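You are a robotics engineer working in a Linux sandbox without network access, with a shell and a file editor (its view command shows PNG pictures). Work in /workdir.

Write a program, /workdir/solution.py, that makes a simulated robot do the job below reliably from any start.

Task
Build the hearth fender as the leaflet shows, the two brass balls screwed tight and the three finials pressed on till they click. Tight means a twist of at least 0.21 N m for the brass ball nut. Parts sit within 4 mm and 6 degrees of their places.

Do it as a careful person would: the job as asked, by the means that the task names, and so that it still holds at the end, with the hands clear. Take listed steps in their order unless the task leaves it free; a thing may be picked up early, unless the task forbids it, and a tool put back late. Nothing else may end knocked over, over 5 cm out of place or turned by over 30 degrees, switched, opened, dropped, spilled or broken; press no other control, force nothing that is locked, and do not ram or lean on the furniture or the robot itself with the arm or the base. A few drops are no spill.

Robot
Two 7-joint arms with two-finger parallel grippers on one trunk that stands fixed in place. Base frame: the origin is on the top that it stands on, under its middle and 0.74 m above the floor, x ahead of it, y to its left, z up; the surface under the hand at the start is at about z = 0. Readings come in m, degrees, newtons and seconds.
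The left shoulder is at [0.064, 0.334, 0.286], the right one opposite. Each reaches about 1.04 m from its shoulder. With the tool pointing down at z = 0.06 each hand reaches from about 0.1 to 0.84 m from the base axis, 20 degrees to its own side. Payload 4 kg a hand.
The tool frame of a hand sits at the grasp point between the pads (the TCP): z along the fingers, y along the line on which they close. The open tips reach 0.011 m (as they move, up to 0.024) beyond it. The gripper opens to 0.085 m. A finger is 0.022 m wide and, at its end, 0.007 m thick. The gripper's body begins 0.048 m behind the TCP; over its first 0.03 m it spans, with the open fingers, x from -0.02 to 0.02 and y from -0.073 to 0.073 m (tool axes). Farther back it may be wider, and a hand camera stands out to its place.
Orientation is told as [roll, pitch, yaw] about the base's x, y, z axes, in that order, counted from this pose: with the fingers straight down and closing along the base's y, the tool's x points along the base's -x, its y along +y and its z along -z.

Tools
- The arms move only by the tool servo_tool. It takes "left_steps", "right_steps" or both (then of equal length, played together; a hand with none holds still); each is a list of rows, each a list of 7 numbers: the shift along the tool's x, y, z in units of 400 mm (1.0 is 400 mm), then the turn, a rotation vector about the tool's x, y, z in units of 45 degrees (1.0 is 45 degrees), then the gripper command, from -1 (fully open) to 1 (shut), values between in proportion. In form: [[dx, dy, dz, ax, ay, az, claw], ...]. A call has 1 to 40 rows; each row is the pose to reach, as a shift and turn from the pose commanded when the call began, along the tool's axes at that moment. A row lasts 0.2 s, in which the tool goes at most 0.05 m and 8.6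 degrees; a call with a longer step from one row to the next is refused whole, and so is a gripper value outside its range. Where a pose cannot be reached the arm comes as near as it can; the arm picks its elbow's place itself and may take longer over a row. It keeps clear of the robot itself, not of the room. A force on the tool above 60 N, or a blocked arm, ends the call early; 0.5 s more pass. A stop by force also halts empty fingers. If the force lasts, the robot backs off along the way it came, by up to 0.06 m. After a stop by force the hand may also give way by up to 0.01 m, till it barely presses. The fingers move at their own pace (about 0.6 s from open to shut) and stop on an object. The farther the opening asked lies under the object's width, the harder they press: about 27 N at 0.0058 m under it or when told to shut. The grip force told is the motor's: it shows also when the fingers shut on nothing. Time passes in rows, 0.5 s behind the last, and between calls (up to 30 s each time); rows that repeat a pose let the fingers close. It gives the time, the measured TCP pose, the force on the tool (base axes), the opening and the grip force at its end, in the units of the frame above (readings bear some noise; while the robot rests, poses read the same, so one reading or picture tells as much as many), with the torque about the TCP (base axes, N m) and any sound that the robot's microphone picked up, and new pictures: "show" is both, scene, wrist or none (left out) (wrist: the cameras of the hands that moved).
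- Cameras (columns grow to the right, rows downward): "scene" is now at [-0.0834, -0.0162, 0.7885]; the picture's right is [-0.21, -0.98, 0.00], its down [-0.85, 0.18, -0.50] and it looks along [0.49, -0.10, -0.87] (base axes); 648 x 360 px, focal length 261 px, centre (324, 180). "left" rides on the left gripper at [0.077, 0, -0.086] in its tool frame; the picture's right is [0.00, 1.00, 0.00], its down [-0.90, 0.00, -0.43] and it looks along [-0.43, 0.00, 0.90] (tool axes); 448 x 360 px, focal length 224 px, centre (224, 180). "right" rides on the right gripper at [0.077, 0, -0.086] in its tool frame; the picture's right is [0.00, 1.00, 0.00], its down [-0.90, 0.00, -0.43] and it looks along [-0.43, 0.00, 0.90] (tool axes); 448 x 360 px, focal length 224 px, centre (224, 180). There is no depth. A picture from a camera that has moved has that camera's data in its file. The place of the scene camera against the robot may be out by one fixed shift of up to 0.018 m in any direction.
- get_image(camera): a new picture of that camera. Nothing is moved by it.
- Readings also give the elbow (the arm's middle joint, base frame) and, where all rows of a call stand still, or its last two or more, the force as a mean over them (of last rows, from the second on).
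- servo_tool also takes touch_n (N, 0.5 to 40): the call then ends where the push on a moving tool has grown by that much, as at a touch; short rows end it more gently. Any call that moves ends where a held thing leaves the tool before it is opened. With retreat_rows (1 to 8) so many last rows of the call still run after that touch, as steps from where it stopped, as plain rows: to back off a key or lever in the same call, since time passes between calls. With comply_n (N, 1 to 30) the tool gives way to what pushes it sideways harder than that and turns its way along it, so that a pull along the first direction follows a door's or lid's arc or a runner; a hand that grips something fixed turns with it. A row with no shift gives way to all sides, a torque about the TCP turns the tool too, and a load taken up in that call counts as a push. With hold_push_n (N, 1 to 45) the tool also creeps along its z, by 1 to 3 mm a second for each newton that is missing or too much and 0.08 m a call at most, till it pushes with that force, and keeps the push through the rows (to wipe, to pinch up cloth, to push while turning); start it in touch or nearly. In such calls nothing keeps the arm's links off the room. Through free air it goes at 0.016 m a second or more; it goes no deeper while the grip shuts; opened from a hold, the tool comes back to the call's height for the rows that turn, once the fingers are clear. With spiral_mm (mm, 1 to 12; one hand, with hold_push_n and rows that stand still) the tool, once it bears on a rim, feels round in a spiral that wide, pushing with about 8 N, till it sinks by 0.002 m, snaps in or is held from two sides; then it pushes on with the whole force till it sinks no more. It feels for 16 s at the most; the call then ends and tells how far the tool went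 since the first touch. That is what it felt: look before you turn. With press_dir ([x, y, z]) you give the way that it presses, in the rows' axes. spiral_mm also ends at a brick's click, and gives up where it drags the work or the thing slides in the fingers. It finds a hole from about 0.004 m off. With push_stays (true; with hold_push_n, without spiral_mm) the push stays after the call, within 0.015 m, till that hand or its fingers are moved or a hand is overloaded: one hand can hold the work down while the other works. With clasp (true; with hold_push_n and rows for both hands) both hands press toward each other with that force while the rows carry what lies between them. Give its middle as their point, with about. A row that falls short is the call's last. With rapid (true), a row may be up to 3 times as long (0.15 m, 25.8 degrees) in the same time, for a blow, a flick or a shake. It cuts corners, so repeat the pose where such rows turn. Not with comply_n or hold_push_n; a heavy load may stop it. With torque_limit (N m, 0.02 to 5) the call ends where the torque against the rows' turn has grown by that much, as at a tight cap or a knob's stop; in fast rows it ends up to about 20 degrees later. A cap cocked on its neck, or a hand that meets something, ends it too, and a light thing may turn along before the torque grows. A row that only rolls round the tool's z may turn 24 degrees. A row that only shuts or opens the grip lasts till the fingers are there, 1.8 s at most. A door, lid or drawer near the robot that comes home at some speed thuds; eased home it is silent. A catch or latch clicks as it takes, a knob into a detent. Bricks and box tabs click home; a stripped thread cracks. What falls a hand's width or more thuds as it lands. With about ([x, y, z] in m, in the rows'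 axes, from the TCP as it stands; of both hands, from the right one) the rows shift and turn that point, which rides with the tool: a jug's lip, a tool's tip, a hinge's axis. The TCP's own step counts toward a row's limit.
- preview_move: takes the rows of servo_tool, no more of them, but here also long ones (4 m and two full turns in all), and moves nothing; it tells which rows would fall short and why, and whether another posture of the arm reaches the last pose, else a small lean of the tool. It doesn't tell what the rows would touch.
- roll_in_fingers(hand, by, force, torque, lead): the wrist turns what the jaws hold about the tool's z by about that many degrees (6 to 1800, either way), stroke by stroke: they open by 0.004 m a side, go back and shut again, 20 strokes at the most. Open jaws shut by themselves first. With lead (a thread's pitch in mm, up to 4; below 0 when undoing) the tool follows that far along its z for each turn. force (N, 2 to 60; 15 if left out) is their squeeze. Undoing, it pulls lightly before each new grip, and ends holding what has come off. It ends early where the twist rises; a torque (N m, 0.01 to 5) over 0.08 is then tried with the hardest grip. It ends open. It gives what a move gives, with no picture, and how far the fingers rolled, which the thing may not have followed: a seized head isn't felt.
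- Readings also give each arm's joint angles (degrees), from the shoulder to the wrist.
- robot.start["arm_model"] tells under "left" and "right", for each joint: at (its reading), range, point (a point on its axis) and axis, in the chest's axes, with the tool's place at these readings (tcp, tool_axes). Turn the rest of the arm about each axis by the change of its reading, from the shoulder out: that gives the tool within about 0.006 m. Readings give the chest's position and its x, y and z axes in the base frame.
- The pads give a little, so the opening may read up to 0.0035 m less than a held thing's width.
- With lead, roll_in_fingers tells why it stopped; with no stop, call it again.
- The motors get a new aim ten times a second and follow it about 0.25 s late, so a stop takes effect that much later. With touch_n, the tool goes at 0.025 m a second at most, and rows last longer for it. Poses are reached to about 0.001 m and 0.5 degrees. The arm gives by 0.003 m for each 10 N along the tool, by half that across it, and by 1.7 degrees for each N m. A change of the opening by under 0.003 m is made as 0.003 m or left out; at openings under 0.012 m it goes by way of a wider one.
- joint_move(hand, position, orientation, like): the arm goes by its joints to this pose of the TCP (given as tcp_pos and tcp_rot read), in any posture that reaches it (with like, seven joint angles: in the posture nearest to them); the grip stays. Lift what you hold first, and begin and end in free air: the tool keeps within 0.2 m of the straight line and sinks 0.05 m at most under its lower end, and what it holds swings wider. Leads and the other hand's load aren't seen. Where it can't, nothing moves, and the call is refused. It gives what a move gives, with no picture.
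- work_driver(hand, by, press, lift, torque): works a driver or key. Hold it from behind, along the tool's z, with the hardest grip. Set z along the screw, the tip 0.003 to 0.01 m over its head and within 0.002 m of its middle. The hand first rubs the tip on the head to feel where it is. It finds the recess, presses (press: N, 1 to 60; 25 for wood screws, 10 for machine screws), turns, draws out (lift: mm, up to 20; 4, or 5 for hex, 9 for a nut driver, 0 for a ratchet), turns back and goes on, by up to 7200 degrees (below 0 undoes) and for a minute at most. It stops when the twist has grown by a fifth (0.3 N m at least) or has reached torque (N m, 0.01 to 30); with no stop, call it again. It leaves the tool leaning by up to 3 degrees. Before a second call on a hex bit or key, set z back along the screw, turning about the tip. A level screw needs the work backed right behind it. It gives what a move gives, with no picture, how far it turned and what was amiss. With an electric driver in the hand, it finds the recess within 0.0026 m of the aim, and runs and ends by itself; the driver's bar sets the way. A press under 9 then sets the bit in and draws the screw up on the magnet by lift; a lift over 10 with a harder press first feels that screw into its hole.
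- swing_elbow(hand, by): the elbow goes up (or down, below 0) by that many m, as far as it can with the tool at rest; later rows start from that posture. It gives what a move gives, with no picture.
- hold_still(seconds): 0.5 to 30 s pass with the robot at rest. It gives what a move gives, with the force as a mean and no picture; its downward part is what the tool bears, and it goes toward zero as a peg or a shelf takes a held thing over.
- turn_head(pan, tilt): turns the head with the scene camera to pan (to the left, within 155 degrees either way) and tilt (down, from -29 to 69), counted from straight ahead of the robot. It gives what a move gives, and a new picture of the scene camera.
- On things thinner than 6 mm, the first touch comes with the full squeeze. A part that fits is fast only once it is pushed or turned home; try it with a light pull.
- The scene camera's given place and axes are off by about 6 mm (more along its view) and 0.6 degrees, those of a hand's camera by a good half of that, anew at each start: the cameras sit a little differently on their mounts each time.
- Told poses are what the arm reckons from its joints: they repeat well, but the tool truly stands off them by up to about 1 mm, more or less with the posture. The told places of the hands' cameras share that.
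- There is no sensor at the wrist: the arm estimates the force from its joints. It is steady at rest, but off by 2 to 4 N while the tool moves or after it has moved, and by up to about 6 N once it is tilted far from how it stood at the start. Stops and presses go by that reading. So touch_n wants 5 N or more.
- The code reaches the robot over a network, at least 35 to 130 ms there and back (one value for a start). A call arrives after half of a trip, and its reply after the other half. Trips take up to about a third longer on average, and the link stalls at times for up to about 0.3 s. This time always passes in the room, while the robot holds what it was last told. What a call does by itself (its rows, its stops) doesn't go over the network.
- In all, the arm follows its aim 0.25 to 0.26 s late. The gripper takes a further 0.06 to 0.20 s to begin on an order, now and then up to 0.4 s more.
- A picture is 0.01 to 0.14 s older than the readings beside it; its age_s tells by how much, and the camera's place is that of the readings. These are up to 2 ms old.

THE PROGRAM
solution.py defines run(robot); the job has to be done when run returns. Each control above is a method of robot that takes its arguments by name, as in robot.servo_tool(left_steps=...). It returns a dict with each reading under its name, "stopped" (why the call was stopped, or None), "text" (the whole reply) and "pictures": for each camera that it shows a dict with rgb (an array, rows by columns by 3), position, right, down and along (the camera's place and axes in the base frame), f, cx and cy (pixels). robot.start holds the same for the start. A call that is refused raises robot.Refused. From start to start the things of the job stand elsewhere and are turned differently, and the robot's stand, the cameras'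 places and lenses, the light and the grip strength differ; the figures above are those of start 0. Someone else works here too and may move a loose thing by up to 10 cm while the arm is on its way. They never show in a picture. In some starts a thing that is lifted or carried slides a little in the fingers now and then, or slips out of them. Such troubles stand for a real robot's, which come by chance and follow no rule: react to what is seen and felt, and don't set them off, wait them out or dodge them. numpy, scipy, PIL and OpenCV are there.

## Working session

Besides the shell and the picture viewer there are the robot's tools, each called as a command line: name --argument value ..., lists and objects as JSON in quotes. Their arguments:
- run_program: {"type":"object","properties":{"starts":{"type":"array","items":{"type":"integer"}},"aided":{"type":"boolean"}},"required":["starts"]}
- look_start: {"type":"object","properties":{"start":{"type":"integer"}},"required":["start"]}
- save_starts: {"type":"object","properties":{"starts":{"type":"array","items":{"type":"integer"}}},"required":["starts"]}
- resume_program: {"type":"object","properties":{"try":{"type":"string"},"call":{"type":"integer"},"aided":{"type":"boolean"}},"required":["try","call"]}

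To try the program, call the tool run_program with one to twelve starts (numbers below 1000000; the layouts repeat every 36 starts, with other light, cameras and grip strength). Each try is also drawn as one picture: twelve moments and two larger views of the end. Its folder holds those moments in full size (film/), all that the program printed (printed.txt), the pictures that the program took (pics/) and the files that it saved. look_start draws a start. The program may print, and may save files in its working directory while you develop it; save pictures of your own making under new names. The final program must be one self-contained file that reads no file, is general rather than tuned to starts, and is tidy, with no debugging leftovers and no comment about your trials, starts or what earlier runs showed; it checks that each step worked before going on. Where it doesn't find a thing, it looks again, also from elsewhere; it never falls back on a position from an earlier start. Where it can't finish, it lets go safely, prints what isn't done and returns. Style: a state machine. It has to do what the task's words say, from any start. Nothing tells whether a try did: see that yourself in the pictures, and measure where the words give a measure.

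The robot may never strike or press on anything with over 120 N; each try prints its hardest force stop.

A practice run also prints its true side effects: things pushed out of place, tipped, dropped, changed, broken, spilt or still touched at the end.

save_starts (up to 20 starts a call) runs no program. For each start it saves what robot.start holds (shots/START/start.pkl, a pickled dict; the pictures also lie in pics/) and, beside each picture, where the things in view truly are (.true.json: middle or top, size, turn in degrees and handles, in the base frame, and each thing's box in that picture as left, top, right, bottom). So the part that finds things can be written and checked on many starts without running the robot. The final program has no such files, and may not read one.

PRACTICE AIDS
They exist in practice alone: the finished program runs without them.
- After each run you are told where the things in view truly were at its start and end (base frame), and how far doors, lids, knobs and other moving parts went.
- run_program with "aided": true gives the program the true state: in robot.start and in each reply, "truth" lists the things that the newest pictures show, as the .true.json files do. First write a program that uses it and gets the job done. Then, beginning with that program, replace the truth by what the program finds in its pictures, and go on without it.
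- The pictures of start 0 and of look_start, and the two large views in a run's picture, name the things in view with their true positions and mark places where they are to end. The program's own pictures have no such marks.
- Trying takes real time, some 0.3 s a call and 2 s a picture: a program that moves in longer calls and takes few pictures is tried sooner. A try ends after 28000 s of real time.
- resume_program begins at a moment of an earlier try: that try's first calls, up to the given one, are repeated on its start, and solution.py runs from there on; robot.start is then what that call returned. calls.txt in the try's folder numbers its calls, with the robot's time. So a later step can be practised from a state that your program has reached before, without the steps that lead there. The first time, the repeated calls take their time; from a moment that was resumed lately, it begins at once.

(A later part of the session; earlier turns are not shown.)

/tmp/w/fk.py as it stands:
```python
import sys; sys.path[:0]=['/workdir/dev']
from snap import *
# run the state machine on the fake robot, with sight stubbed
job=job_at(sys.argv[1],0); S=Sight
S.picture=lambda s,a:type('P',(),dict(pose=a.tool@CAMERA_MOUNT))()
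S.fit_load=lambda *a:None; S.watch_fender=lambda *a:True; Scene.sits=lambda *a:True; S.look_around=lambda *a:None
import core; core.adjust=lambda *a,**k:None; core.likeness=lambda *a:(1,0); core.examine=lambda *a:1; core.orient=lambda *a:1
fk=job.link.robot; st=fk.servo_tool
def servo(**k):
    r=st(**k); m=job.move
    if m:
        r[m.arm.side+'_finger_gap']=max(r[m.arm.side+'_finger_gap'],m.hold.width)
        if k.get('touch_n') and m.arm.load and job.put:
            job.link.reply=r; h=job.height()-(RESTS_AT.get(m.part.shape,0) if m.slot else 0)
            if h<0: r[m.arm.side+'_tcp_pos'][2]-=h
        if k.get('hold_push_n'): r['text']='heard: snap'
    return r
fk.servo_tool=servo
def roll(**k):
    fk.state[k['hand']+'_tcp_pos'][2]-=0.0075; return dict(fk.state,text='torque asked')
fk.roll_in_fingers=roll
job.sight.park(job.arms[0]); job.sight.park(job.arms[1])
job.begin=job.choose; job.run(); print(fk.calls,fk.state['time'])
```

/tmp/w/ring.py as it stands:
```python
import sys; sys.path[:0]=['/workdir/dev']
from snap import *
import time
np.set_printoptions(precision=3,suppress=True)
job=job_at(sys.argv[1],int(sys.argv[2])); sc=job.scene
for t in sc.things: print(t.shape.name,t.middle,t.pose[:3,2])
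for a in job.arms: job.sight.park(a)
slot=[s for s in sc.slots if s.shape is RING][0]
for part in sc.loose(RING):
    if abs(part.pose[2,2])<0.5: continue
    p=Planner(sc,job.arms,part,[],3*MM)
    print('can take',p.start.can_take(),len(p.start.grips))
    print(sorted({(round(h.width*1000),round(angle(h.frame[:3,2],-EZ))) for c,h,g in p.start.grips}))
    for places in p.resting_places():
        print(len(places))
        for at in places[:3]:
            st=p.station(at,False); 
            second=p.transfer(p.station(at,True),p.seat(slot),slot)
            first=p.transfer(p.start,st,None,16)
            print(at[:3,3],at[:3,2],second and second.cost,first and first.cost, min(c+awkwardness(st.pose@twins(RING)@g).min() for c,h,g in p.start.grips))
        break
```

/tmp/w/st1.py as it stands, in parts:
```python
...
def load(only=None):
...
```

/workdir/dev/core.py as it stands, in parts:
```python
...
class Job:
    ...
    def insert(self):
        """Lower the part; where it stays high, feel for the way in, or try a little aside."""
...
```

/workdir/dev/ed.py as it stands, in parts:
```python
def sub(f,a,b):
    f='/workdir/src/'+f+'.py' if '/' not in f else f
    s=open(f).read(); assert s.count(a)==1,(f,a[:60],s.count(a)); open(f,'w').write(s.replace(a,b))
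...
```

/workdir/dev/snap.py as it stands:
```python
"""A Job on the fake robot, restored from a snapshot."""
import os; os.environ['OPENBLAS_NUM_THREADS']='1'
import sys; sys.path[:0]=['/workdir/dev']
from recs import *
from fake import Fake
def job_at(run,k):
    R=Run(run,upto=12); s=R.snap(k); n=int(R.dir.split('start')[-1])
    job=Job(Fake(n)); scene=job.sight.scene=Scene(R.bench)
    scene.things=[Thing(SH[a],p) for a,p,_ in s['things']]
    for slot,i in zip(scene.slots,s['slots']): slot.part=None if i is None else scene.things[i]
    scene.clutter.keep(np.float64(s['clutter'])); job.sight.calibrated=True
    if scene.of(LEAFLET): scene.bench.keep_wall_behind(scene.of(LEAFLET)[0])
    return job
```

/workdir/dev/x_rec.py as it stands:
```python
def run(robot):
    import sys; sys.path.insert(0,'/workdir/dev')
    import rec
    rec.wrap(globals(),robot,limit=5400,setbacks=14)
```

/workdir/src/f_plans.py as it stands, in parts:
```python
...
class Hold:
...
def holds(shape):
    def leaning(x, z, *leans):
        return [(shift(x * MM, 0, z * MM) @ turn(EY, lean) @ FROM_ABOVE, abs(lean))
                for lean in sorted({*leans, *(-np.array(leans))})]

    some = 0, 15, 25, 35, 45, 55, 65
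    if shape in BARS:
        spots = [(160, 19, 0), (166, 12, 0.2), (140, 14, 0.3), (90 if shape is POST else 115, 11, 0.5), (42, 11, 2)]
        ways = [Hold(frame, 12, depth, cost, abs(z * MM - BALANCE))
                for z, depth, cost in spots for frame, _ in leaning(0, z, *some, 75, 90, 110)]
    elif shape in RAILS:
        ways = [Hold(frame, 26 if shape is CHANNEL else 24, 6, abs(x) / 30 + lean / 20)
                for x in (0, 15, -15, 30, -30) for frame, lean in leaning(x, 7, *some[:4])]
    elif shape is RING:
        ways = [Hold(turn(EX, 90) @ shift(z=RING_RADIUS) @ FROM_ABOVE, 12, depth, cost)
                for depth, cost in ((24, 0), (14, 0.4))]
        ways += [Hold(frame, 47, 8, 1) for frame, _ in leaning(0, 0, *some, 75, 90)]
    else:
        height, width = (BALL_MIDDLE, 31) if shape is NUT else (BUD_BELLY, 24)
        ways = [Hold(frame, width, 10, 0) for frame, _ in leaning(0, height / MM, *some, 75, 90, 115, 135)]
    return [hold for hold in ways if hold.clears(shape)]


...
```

```bash
cd /workdir && grep -n "move forged\|SETBACK\|PRINT\|== survey" runs/016_start64/log.txt | head -40; grep -n "forged ring \[" runs/016_start64/log.txt | head -30; python3 - <<'EOF'
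import json,glob
for f in glob.glob('/workdir/shots/28/pics/*scene*.true.json'):
    d=json.load(open(f))
    for t in (d if isinstance(d,list) else d.get('things',d)):
        if 'ring' in str(t.get('name')): print(t)
EOF
```

```text
4:== survey cpu 2 real 35
104:!! SETBACK the collared post is not where it was
106:PRINT Setback: the collared post is not where it was
188:PRINT Step 2: a collared post is in place
234:PRINT Step 2: a collared post is in place
323:PRINT Step 3: a knuckled bar is in place
335:!! SETBACK the twisted bar is not where it was
337:PRINT Setback: the twisted bar is not where it was
378:!! SETBACK the twisted bar is not where it was
380:PRINT Setback: the twisted bar is not where it was
460:PRINT Step 3: a twisted bar is in place
507:PRINT Step 3: a twisted bar is in place
550:PRINT Step 4: a channel rail is in place
552:  move forged ring [0.508, -0.307, 0.023] z[-0.46, 0.89, 0.0] 0.97 right to slot 6 cost 0.6 grip [-0.023, -0.0, -0.0] lean 0 open 0.036000000000000004
594:PRINT Step 5: a forged ring is in place
596:  move forged ring [0.363, -0.381, 0.023] z[-0.39, 0.92, 0.0] 0.97 right to slot 7 cost 0.7 grip [-0.023, -0.0, 0.0] lean 0 open 0.036000000000000004
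636:PRINT Step 5: a forged ring is in place
638:  move forged ring [0.317, -0.312, 0.023] z[-0.88, -0.48, -0.0] 0.97 left to slot 8 cost 1.1 grip [-0.023, 0.0, -0.0] lean 0 open 0.036000000000000004
681:PRINT Step 5: a forged ring is in place
719:== survey cpu 158 real 1600
769:  move forged ring [0.358, -0.026, 0.023] z[0.91, 0.43, 0.0] 0.98 left to slot 9 cost 0.5 grip [-0.023, 0.0, -0.0] lean 0 open 0.036000000000000004
810:PRINT Step 5: a forged ring is in place
858:PRINT Step 6: a brass rail is in place
900:PRINT Step 7: a brass ball nut is in place
980:!! SETBACK the brass ball nut has slipped out
981:PRINT Setback: the brass ball nut has slipped out
1011:!! SETBACK the brass ball nut is not where it was
1013:PRINT Setback: the brass ball nut is not where it was
1036:== survey cpu 207 real 3421
1079:== survey cpu 232 real 3533
1121:== survey cpu 256 real 3631
1211:!! SETBACK the brass ball nut is not where it was
1213:PRINT Setback: the brass ball nut is not where it was
1287:!! SETBACK the brass ball nut has slipped out
1288:PRINT Setback: the brass ball nut has slipped out
1388:PRINT Step 7: a brass ball nut is in place
1429:PRINT Step 8: a bud finial is in place
1469:PRINT Step 8: a bud finial is in place
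1512:PRINT Step 8: a bud finial is in place
1515:PRINT The fender is built.
88:    forged ring [0.508, -0.307, 0.023] z[-0.46, 0.89, 0.0] 0.97
89:    forged ring [0.363, -0.381, 0.023] z[-0.39, 0.92, 0.0] 0.97
90:    forged ring [0.317, -0.312, 0.023] z[-0.88, -0.48, -0.0] 0.97
91:    forged ring [0.426, 0.008, 0.006] z[-0.0, 0.0, 1.0] 0.93
131:    forged ring [0.508, -0.307, 0.023] z[-0.46, 0.89, 0.0] 0.97
132:    forged ring [0.363, -0.381, 0.023] z[-0.39, 0.92, 0.0] 0.97
133:    forged ring [0.317, -0.312, 0.023] z[-0.88, -0.48, -0.0] 0.97
134:    forged ring [0.426, 0.008, 0.006] z[-0.0, 0.0, 1.0] 0.93
361:    forged ring [0.508, -0.307, 0.023] z[-0.46, 0.89, 0.0] 0.97
362:    forged ring [0.363, -0.381, 0.023] z[-0.39, 0.92, 0.0] 0.97
363:    forged ring [0.317, -0.312, 0.023] z[-0.88, -0.48, -0.0] 0.97
364:    forged ring [0.426, 0.008, 0.006] z[-0.0, 0.0, 1.0] 0.93
404:    forged ring [0.508, -0.307, 0.023] z[-0.46, 0.89, 0.0] 0.97
405:    forged ring [0.363, -0.381, 0.023] z[-0.39, 0.92, 0.0] 0.97
406:    forged ring [0.317, -0.312, 0.023] z[-0.88, -0.48, -0.0] 0.97
407:    forged ring [0.426, 0.008, 0.006] z[-0.0, 0.0, 1.0] 0.93
552:  move forged ring [0.508, -0.307, 0.023] z[-0.46, 0.89, 0.0] 0.97 right to slot 6 cost 0.6 grip [-0.023, -0.0, -0.0] lean 0 open 0.036000000000000004
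560:  pre forged ring [0.509, -0.308, 0.023] z[-0.46, 0.89, 0.0] 0.97 support 0.75 like [0.99, 0.01] moved [-0.0, -0.1, -0.6] [-0.2, -0.1, -0.0]  
596:  move forged ring [0.363, -0.381, 0.023] z[-0.39, 0.92, 0.0] 0.97 right to slot 7 cost 0.7 grip [-0.023, -0.0, 0.0] lean 0 open 0.036000000000000004
602:  pre forged ring [0.363, -0.381, 0.023] z[-0.39, 0.92, 0.0] 0.97 support 0.76 like [0.97, 0.01] moved [0.0, 0.5, 0.1] [0.2, -0.1, 0.0]  
638:  move forged ring [0.317, -0.312, 0.023] z[-0.88, -0.48, -0.0] 0.97 left to slot 8 cost 1.1 grip [-0.023, 0.0, -0.0] lean 0 open 0.036000000000000004
646:  pre forged ring [0.318, -0.311, 0.023] z[-0.87, -0.49, 0.0] 0.97 support 0.82 like [0.93, 0.11] moved [0.0, -1.0, -1.4] [-0.9, -0.2, -0.0]  
766:    forged ring [0.358, -0.026, 0.023] z[0.91, 0.43, 0.0] 0.98
769:  move forged ring [0.358, -0.026, 0.023] z[0.91, 0.43, 0.0] 0.98 left to slot 9 cost 0.5 grip [-0.023, 0.0, -0.0] lean 0 open 0.036000000000000004
776:  pre forged ring [0.358, -0.024, 0.023] z[0.91, 0.42, 0.0] 0.98 support 0.77 like [0.95, 0.0] moved [0.0, 2.0, 1.8] [0.5, -0.2, 0.0]  
{'name': 'forged ring', 'centre': [0.318, -0.313, 0.023], 'size': [0.047, 0.012, 0.046], 'yaw': -61.0, 'tilt': 0, 'foot_top_z': [0.0, 0.046], 'box': [426, 164, 440, 173]}
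{'name': 'forged ring', 'centre': [0.363, -0.381, 0.023], 'size': [0.047, 0.012, 0.046], 'yaw': -157.0, 'tilt': 0, 'foot_top_z': [0.0, 0.046], 'box': [446, 155, 457, 168]}
{'name': 'forged ring', 'centre': [0.426, 0.008, 0.006], 'size': [0.047, 0.012, 0.046], 'yaw': 83.0, 'tilt': 90, 'foot_top_z': [0.0, 0.012], 'box': [347, 127, 359, 138]}
{'name': 'forged ring', 'centre': [0.509, -0.308, 0.023], 'size': [0.047, 0.012, 0.046], 'yaw': -153.0, 'tilt': 0, 'foot_top_z': [0.0, 0.046], 'box': [428, 121, 438, 133]}
```

```bash
cd /workdir && sed -n 680,720p runs/016_start64/log.txt | cut -c1-220; sed -n 975,1012p runs/016_start64/log.txt | cut -c1-220
```

```text
  sits 8 True [0.96, 0.25] 
PRINT Step 5: a forged ring is in place
== choose cpu 106 real 1477
  move brass rail [0.463, 0.125, 0.004] z[-0.0, -0.0, 1.0] 0.88 left to [0.15, 0.0, 0.0] cost 1.5 grip [-0.0, 0.0, 0.025] lean 0 open 0.048
== approach cpu 124 real 1498
  #441 servo l t922 [0.2625, -0.03, 0.313] [-0.3, -33.4, 0.2] F [1.3, 0.6, -0.6] g 0.0483  
  #442 joint l t924 [0.3605, 0.0273, 0.3439] [-4.3, -14.2, 47.7] F [-1.0, 0.2, 0.7] g 0.0483  
  #443 joint l t926 [0.4629, 0.1252, 0.0954] [0.1, 0.1, 100.3] F [0.9, 0.9, 1.0] g 0.0483  
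  #444 servo l t928 [0.4618, 0.1238, 0.0953] [0.1, 0.0, 100.2] F [0.2, 1.0, 0.9] g 0.0483  
  #446 pic left
  pre brass rail [0.463, 0.125, 0.004] z[-0.0, 0.0, 1.0] 0.88 support 0.84 like [0.98, 0.01] moved [-0.1, -0.0, -0.1] [0.0, -0.2, 0.3]  
== grip cpu 125 real 1517
  #447 servo l t929 [0.4629, 0.1257, 0.0702] [0.1, 0.0, 100.7] F [2.7, 0.2, 2.1] g 0.0483  
  #448 servo l t932 [0.463, 0.1247, 0.0253] [-0.4, 0.0, 100.8] F [1.1, 0.3, 1.4] g 0.0483 {'touch_n': 10} 
  #449 servo l t933 [0.4628, 0.1246, 0.0255] [-0.4, 0.0, 100.7] F [0.6, 0.1, 1.7] g 0.0239  
== lift cpu 125 real 1522
  #450 servo l t936 [0.4631, 0.125, 0.0807] [-0.4, 0.0, 100.8] F [2.3, 0.5, -3.5] g 0.0239 {'touch_n': 18} 
== bring cpu 125 real 1526
  #451 joint l t939 [0.4631, 0.1263, 0.2308] [-0.4, 0.1, 100.7] F [2.3, 0.1, -3.9] g 0.0239  
  #452 joint l t941 [0.2167, 0.1375, 0.28] [-0.4, 0.0, 80.4] F [3.0, -0.8, -3.5] g 0.0239  
  #453 joint l t944 [0.1495, 0.0006, 0.08] [0.2, 0.0, 60.0] F [1.6, 0.2, -2.9] g 0.0239  
  #454 servo l t944 [0.1497, -0.0007, 0.0807] [0.2, 0.0, 60.0] F [0.7, 0.2, -3.4] g 0.0239  
  put lean 0 cost 0.8
== set_down cpu 125 real 1537
  #456 pic left
  load mid [0.0, -1.1, 0.4] rot [0.1, -0.1, 0.0] 
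  #457 servo l t946 [0.1497, 0.0002, 0.0809] [-0.5, 0.1, 60.0] F [1.0, -0.1, -4.7] g 0.0239  
  #458 servo l t950 [0.1491, 0.0002, 0.0259] [0.2, -0.1, 60.0] F [1.4, 2.2, 0.0] g 0.0239 {'touch_n': 7} 
== release cpu 125 real 1544
  #459 servo l t951 [0.149, 0.0001, 0.0259] [0.2, 0.0, 60.0] F [1.5, 1.7, 1.6] g 0.0395  
  #460 servo l t955 [0.1492, 0.0001, 0.1033] [0.2, 0.0, 60.0] F [1.7, 2.5, -0.5] g 0.0395 {'touch_n': 15} 
== verify cpu 125 real 1549
  #461 pic left
  #462 servo l t957 [0.1491, 0.0006, 0.1033] [0.3, -0.1, 60.0] F [0.7, 1.7, -0.4] g 0.0847  
  #463 joint l t960 [0.1629, 0.0158, 0.1984] [7.3, -4.7, 135.5] F [1.9, 0.8, -0.4] g 0.0847  
  #464 joint l t964 [0.1714, 0.0125, 0.1631] [0.2, -18.5, -150.2] F [0.3, 0.2, 1.0] g 0.0847  
  #465 pic left
== look_again cpu 126 real 1559
== choose cpu 126 real 1559
== survey cpu 158 real 1600
  #466 joint l t997 [0.4891, 0.2136, 0.236] [8.2, -4.9, -139.2] F [1.4, -0.4, 0.6] g 0.0847  heard: thud, thud
  #644 roll_ l t1800 [0.4457, 0.2726, 0.229] [0.3, 0.8, -24.0] F [1.2, -1.3, -0.1] g 0.0141  fingers rolled: -740.0 / strokes: 5
  #645 roll_ l t1873 [0.4463, 0.2713, 0.2325] [0.2, -0.1, 35.4] F [0.8, 0.6, 0.4] g 0.0141  fingers rolled: -780.0 / strokes: 5
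  #646 servo l t1874 [0.4463, 0.2713, 0.2324] [0.2, -0.1, 35.4] F [0.9, 0.6, 0.4] g 0.0072  
== withdraw cpu 190 real 3331
  #647 servo l t1876 [0.4452, 0.2705, 0.2369] [0.2, 0.4, 35.3] F [-0.3, 0.6, 0.8] g 0.0 {'touch_n': 15} stopped in row 4 (left hand): TOUCH
!! SETBACK the brass ball nut has slipped out
PRINT Setback: the brass ball nut has slipped out
== recover cpu 190 real 3335
  #648 servo l t1877 [0.4462, 0.2709, 0.2369] [0.0, -0.1, 35.3] F [-0.5, 0.4, 1.5] g 0.0099  
  #649 servo l t1880 [0.4462, 0.271, 0.297] [0.0, -0.2, 35.3] F [0.4, -0.8, -0.8] g 0.0099 {'touch_n': 15} 
== look_again cpu 190 real 3341
  #650 servo l t1882 [0.4461, 0.2709, 0.2967] [0.0, -0.1, 35.3] F [0.4, -0.8, -0.8] g 0.0851  
  #651 joint l t1885 [0.4031, 0.3209, 0.2818] [-12.9, 6.7, 9.4] F [1.7, -1.7, -0.5] g 0.0851  
  #652 joint l t1889 [0.3892, 0.3027, 0.2485] [-0.1, -18.3, -29.9] F [1.2, -0.5, -0.7] g 0.0851  
  #653 pic left
  #654 joint l t1895 [0.501, 0.3025, 0.249] [0.2, -18.5, -150.2] F [1.3, 1.4, 1.9] g 0.0851  
  #655 pic left
  #656 joint l t1901 [0.4452, 0.2053, 0.2488] [-0.2, -18.3, 90.2] F [0.0, 0.2, 0.4] g 0.0851  
  #657 pic left
    fender base [0.417, 0.154, 0.023] z[0.0, 0.0, 1.0] 0.91
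    leaflet [0.644, -0.034, 0.132] z[-0.0, -0.0, 1.0] 0.68
    bar block [0.27, 0.354, 0.02] z[-0.0, -0.0, 1.0] 0.81
    ring block [0.261, -0.229, 0.008] z[0.0, 0.0, 1.0] 0.85
    bud finial [0.44, -0.252, 0.012] z[-0.85, 0.52, 0.02] 0.99
    bud finial [0.145, -0.197, 0.012] z[0.02, 1.0, 0.02] 0.99
    bud finial [0.394, -0.158, 0.012] z[0.56, 0.83, 0.02] 0.99
    brass ball nut [0.535, 0.23, 0.015] z[0.9, -0.28, 0.34] 0.93
    clutter 55162 cams ['[-1.3, 3.5, -1.6] [0.2, 0.2, -0.1]', '[0.6, -2.2, -2.0] [-0.2, 0.1, -0.4]']
== choose cpu 192 real 3367
  move brass ball nut [0.535, 0.23, 0.015] z[0.9, -0.28, 0.34] 0.93 left to [0.25, 0.0, 0.0] cost 5.9 grip [-0.015, 0.003, 0.027] lean 15 open 0.055
== approach cpu 193 real 3368
  #658 servo l t1904 [0.4453, 0.2054, 0.2487] [-0.1, -18.3, 90.3] F [-0.1, 0.2, 0.5] g 0.0551  
  #659 joint l t1906 [0.4902, 0.2132, 0.3212] [5.8, -8.3, 121.6] F [0.6, 0.1, 1.2] g 0.0551  
  #660 joint l t1908 [0.5508, 0.2454, 0.0991] [14.4, -4.4, 156.2] F [2.3, -0.6, 0.7] g 0.0551  
  #661 servo l t1909 [0.5514, 0.2461, 0.101] [14.0, -4.0, 156.2] F [1.1, 0.1, -1.4] g 0.0551  
  #663 pic left
!! SETBACK the brass ball nut is not where it was
  pre brass ball nut [0.535, 0.23, 0.015] z[0.9, -0.28, 0.34] 0.93 support 0.43 like [0.92, 0.04] moved [0.0, 0.0, 0.0] [0.0, 0.0, 0.0]  
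```

```bash
cd /workdir && grep -n "fender base" runs/016_start64/log.txt | head; sed -n 720,770p runs/016_start64/log.txt | cut -c1-200; cat runs/016_start64/printed.txt | tail -20 | cut -c1-300
```

```text
75:    fender base [0.321, 0.059, 0.023] z[0.0, 0.0, 1.0] 0.93
122:    fender base [0.321, 0.06, 0.023] z[0.0, 0.0, 1.0] 0.88
353:    fender base [0.321, 0.06, 0.023] z[0.0, 0.0, 1.0] 0.85
396:    fender base [0.321, 0.059, 0.023] z[0.0, 0.0, 1.0] 0.79
756:    fender base [0.416, 0.157, 0.023] z[0.0, 0.0, 1.0] 0.01
994:    fender base [0.417, 0.154, 0.023] z[0.0, 0.0, 1.0] 0.91
1026:    fender base [0.419, 0.154, 0.023] z[0.0, 0.0, 1.0] 0.81
1068:    fender base [0.419, 0.154, 0.023] z[0.0, 0.0, 1.0] 0.89
1110:    fender base [0.418, 0.157, 0.023] z[0.0, 0.0, 1.0] 0.89
1153:    fender base [0.419, 0.156, 0.023] z[0.0, 0.0, 1.0] 0.92
  #466 joint l t997 [0.4891, 0.2136, 0.236] [8.2, -4.9, -139.2] F [1.4, -0.4, 0.6] g 0.0847  heard: thud, thud
  #467 joint l t1000 [0.4796, 0.6634, 0.3407] [0.1, 11.6, -120.0] F [1.1, -0.7, 0.7] g 0.0847  
  #468 pic left
  #469 joint l t1002 [0.2711, 0.6619, 0.3405] [-0.2, 11.5, -120.2] F [1.7, 1.2, 0.6] g 0.0847  
  #470 pic left
  #471 joint l t1004 [0.0924, 0.6518, 0.3402] [0.0, 11.6, -90.2] F [2.8, 0.5, 1.5] g 0.0847  
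  #472 pic left
  #473 joint l t1012 [0.1528, 0.4612, 0.3407] [0.0, 11.5, 0.1] F [1.6, 0.4, 1.0] g 0.0847  
  #474 pic left
  #475 joint l t1014 [0.3533, 0.4326, 0.3404] [-0.2, 11.4, -29.8] F [0.1, 0.1, 0.8] g 0.0847  
  #476 pic left
  #477 joint l t1017 [0.5402, 0.4126, 0.3403] [-0.4, 11.6, -60.1] F [1.1, 0.7, 2.1] g 0.0847  
  #478 pic left
  #479 joint l t1020 [0.4832, 0.163, 0.3406] [-0.1, 11.8, -120.1] F [1.4, 1.5, 0.7] g 0.0847  
  #480 pic left
  #481 joint l t1022 [0.2746, 0.1617, 0.3402] [0.2, 11.4, -119.9] F [1.4, 0.7, 0.5] g 0.0847  
  #482 pic left
  #483 joint l t1025 [0.0959, 0.1525, 0.3404] [0.2, 11.6, -90.1] F [1.6, 0.4, 1.5] g 0.0847  
  #484 pic left
  #485 joint l t1034 [0.4094, 0.2168, 0.8634] [-22.6, 78.9, 146.3] F [-3.0, 0.0, -3.5] g 0.0847  
  #486 joint r t1038 [0.1266, -0.0896, 0.3403] [0.0, 11.4, -59.9] F [0.5, -0.7, 1.6] g 0.0851  
  #487 pic right
  #488 joint r t1040 [0.3065, -0.0958, 0.34] [-0.3, 11.5, -90.1] F [-0.2, -2.2, 2.3] g 0.0851  
  #489 pic right
  #490 joint r t1042 [0.4849, -0.087, 0.3396] [0.0, 11.2, -120.1] F [-0.5, -1.2, 2.2] g 0.0851  
  #491 pic right
  #492 joint r t1045 [0.4654, -0.3154, 0.3406] [-0.2, 11.7, -150.1] F [0.2, -1.6, 2.1] g 0.0851  
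  #493 pic right
  #494 joint r t1047 [0.2572, -0.3171, 0.3401] [0.3, 11.5, -150.0] F [1.2, -1.9, 1.5] g 0.0851  
  #495 pic right
  #496 joint r t1051 [0.1493, -0.2615, 0.363] [-0.3, -6.5, -149.9] F [0.6, -0.2, 1.0] g 0.0851  
  #497 pic right
  #498 joint r t1067 [0.4881, -0.153, 0.1734] [0.0, -18.5, 120.1] F [-0.2, 0.9, 1.7] g 0.0851  
  #499 pic right
  #500 joint r t1073 [0.4884, -0.1101, 0.1737] [0.2, -18.6, -120.1] F [-1.8, -0.7, 0.6] g 0.0851  
  #501 pic right
    fender base [0.416, 0.157, 0.023] z[0.0, 0.0, 1.0] 0.01
    leaflet [0.644, -0.034, 0.132] z[-0.0, -0.0, 1.0] 0.68
    bar block [0.269, 0.354, 0.02] z[-0.0, -0.0, 1.0] 0.88
    ring block [0.261, -0.229, 0.008] z[0.0, 0.0, 1.0] 0.85
    brass ball nut [0.474, -0.131, 0.015] z[0.2, 0.92, 0.34] 0.85
    brass ball nut [0.376, -0.237, 0.017] z[0.0, 0.0, 1.0] 0.98
    bud finial [0.44, -0.256, 0.012] z[-0.83, 0.55, 0.02] 0.99
    bud finial [0.145, -0.197, 0.012] z[0.02, 1.0, 0.02] 0.99
    bud finial [0.394, -0.16, 0.012] z[0.59, 0.81, 0.02] 0.99
    brass rail [0.15, -0.002, 0.004] z[0.0, 0.0, 1.0] 0.64
    forged ring [0.358, -0.026, 0.023] z[0.91, 0.43, 0.0] 0.98
    clutter 55199 cams ['[-1.3, 3.5, -1.6] [0.2, 0.2, -0.1]', '[0.6, -2.2, -2.0] [-0.2, 0.1, -0.4]']
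== choose cpu 179 real 1753
  move forged ring [0.358, -0.026, 0.023] z[0.91, 0.43, 0.0] 0.98 left to slot 9 cost 0.5 grip [-0.023, 0.0, -0.0] lean 0 open 0.036000000000000004
== approach cpu 179 real 1753
placed 16 setbacks 7 cpu 295 real 4986 calls 995 mem 413
```

View /workdir/runs/016_start64/film.png

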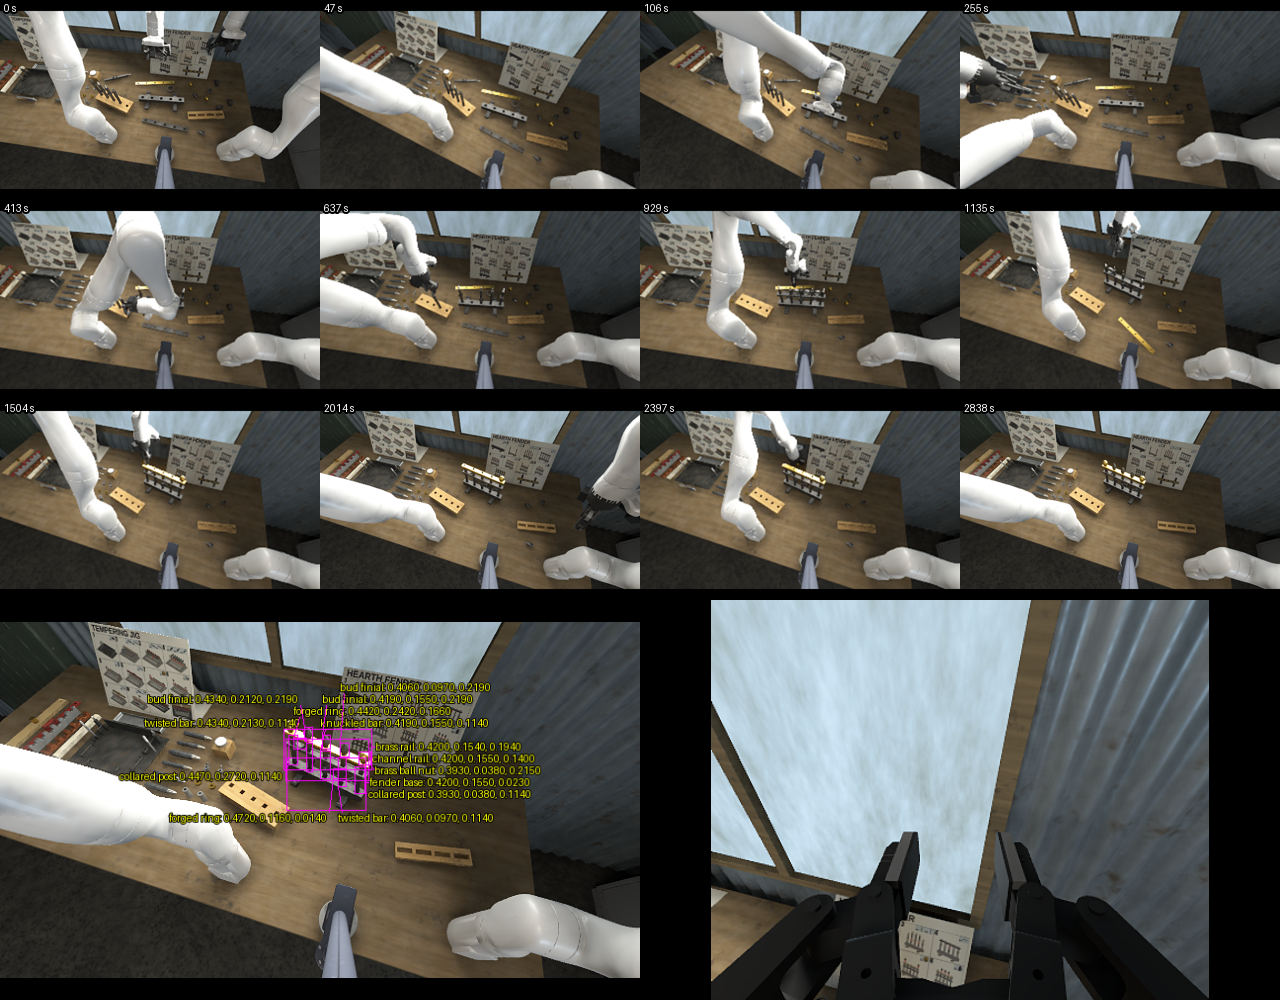

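```bash
cd /workdir && python3 - <<'EOF'
import sys; sys.path.insert(0,'dev')
from ed import *
sub('src/f_plans.py','for frame, _ in leaning(0, 0, *some, 75, 90)]','for frame, _ in leaning(0, 3, *some, 75, 90)]')
EOF
python3 dev/build.py dev/x_rec.py; python3 /tmp/w/ring.py 016_start64 0 | tail -7; cat dev/build.py; cat dev/ed.py
```

```text
bud finial [ 0.394 -0.159  0.012] [0.586 0.81  0.017]
can take True 408
[(47, 0), (47, 15), (47, 25), (47, 35), (47, 45), (47, 55), (47, 65), (47, 75), (47, 90)]
12
[0.4   0.05  0.023] [1. 0. 0.] 0.5001407994137314 5.035891852047863 2.943674545933616
[0.4   0.05  0.023] [0.866 0.5   0.   ] 0.524305892685519 4.945362642468757 2.943674545933616
[0.4   0.05  0.023] [0.5   0.866 0.   ] 0.576669961777135 4.8741858232360205 2.943674545933616
import glob,sys
parts=[open(f).read().rstrip()+'\n' for f in sorted(glob.glob('/workdir/src/*.py'))]
text='\n\n'.join(parts)
open('/workdir/dev/core.py','w').write(text)
for extra in sys.argv[1:]: text+='\n\n'+open(extra).read()
open('/workdir/solution.py','w').write(text)
def sub(f,a,b):
    f='/workdir/src/'+f+'.py' if '/' not in f else f
    s=open(f).read(); assert s.count(a)==1,(f,a[:60],s.count(a)); open(f,'w').write(s.replace(a,b))
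def between(f,a,b,new):
    f='/workdir/src/'+f+'.py' if '/' not in f else f
    s=open(f).read(); i=s.index(a); j=s.index(b,i+1) if b else len(s); open(f,'w').write(s[:i]+new+s[j:])
```

```bash
cd /workdir && (time python3 /tmp/w/fk.py 016_start64) 2>&1 | tail -22; nproc; free -g; df -h /workdir /tmp | cat
```

```text
Step 2: a collared post is in place
Step 2: a collared post is in place
Step 3: a knuckled bar is in place
Step 3: a twisted bar is in place
Step 3: a twisted bar is in place
Step 4: a channel rail is in place
Step 5: a forged ring is in place
Step 5: a forged ring is in place
Step 5: a forged ring is in place
Step 5: a forged ring is in place
Step 6: a brass rail is in place
Step 7: a brass ball nut is in place
Step 7: a brass ball nut is in place
Step 8: a bud finial is in place
Step 8: a bud finial is in place
Step 8: a bud finial is in place
The fender is built.
450 855.5853040416463

real	1m9.118s
user	1m8.708s
sys	0m0.087s
2
               total        used        free      shared  buff/cache   available
Mem:               3           0           3           0           0           3
Swap:              0           0           0
Filesystem      Size  Used Avail Use% Mounted on
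/dev/vda        252G  5.1G   77G   7% /
/dev/vda        252G  5.1G   77G   7% /
```

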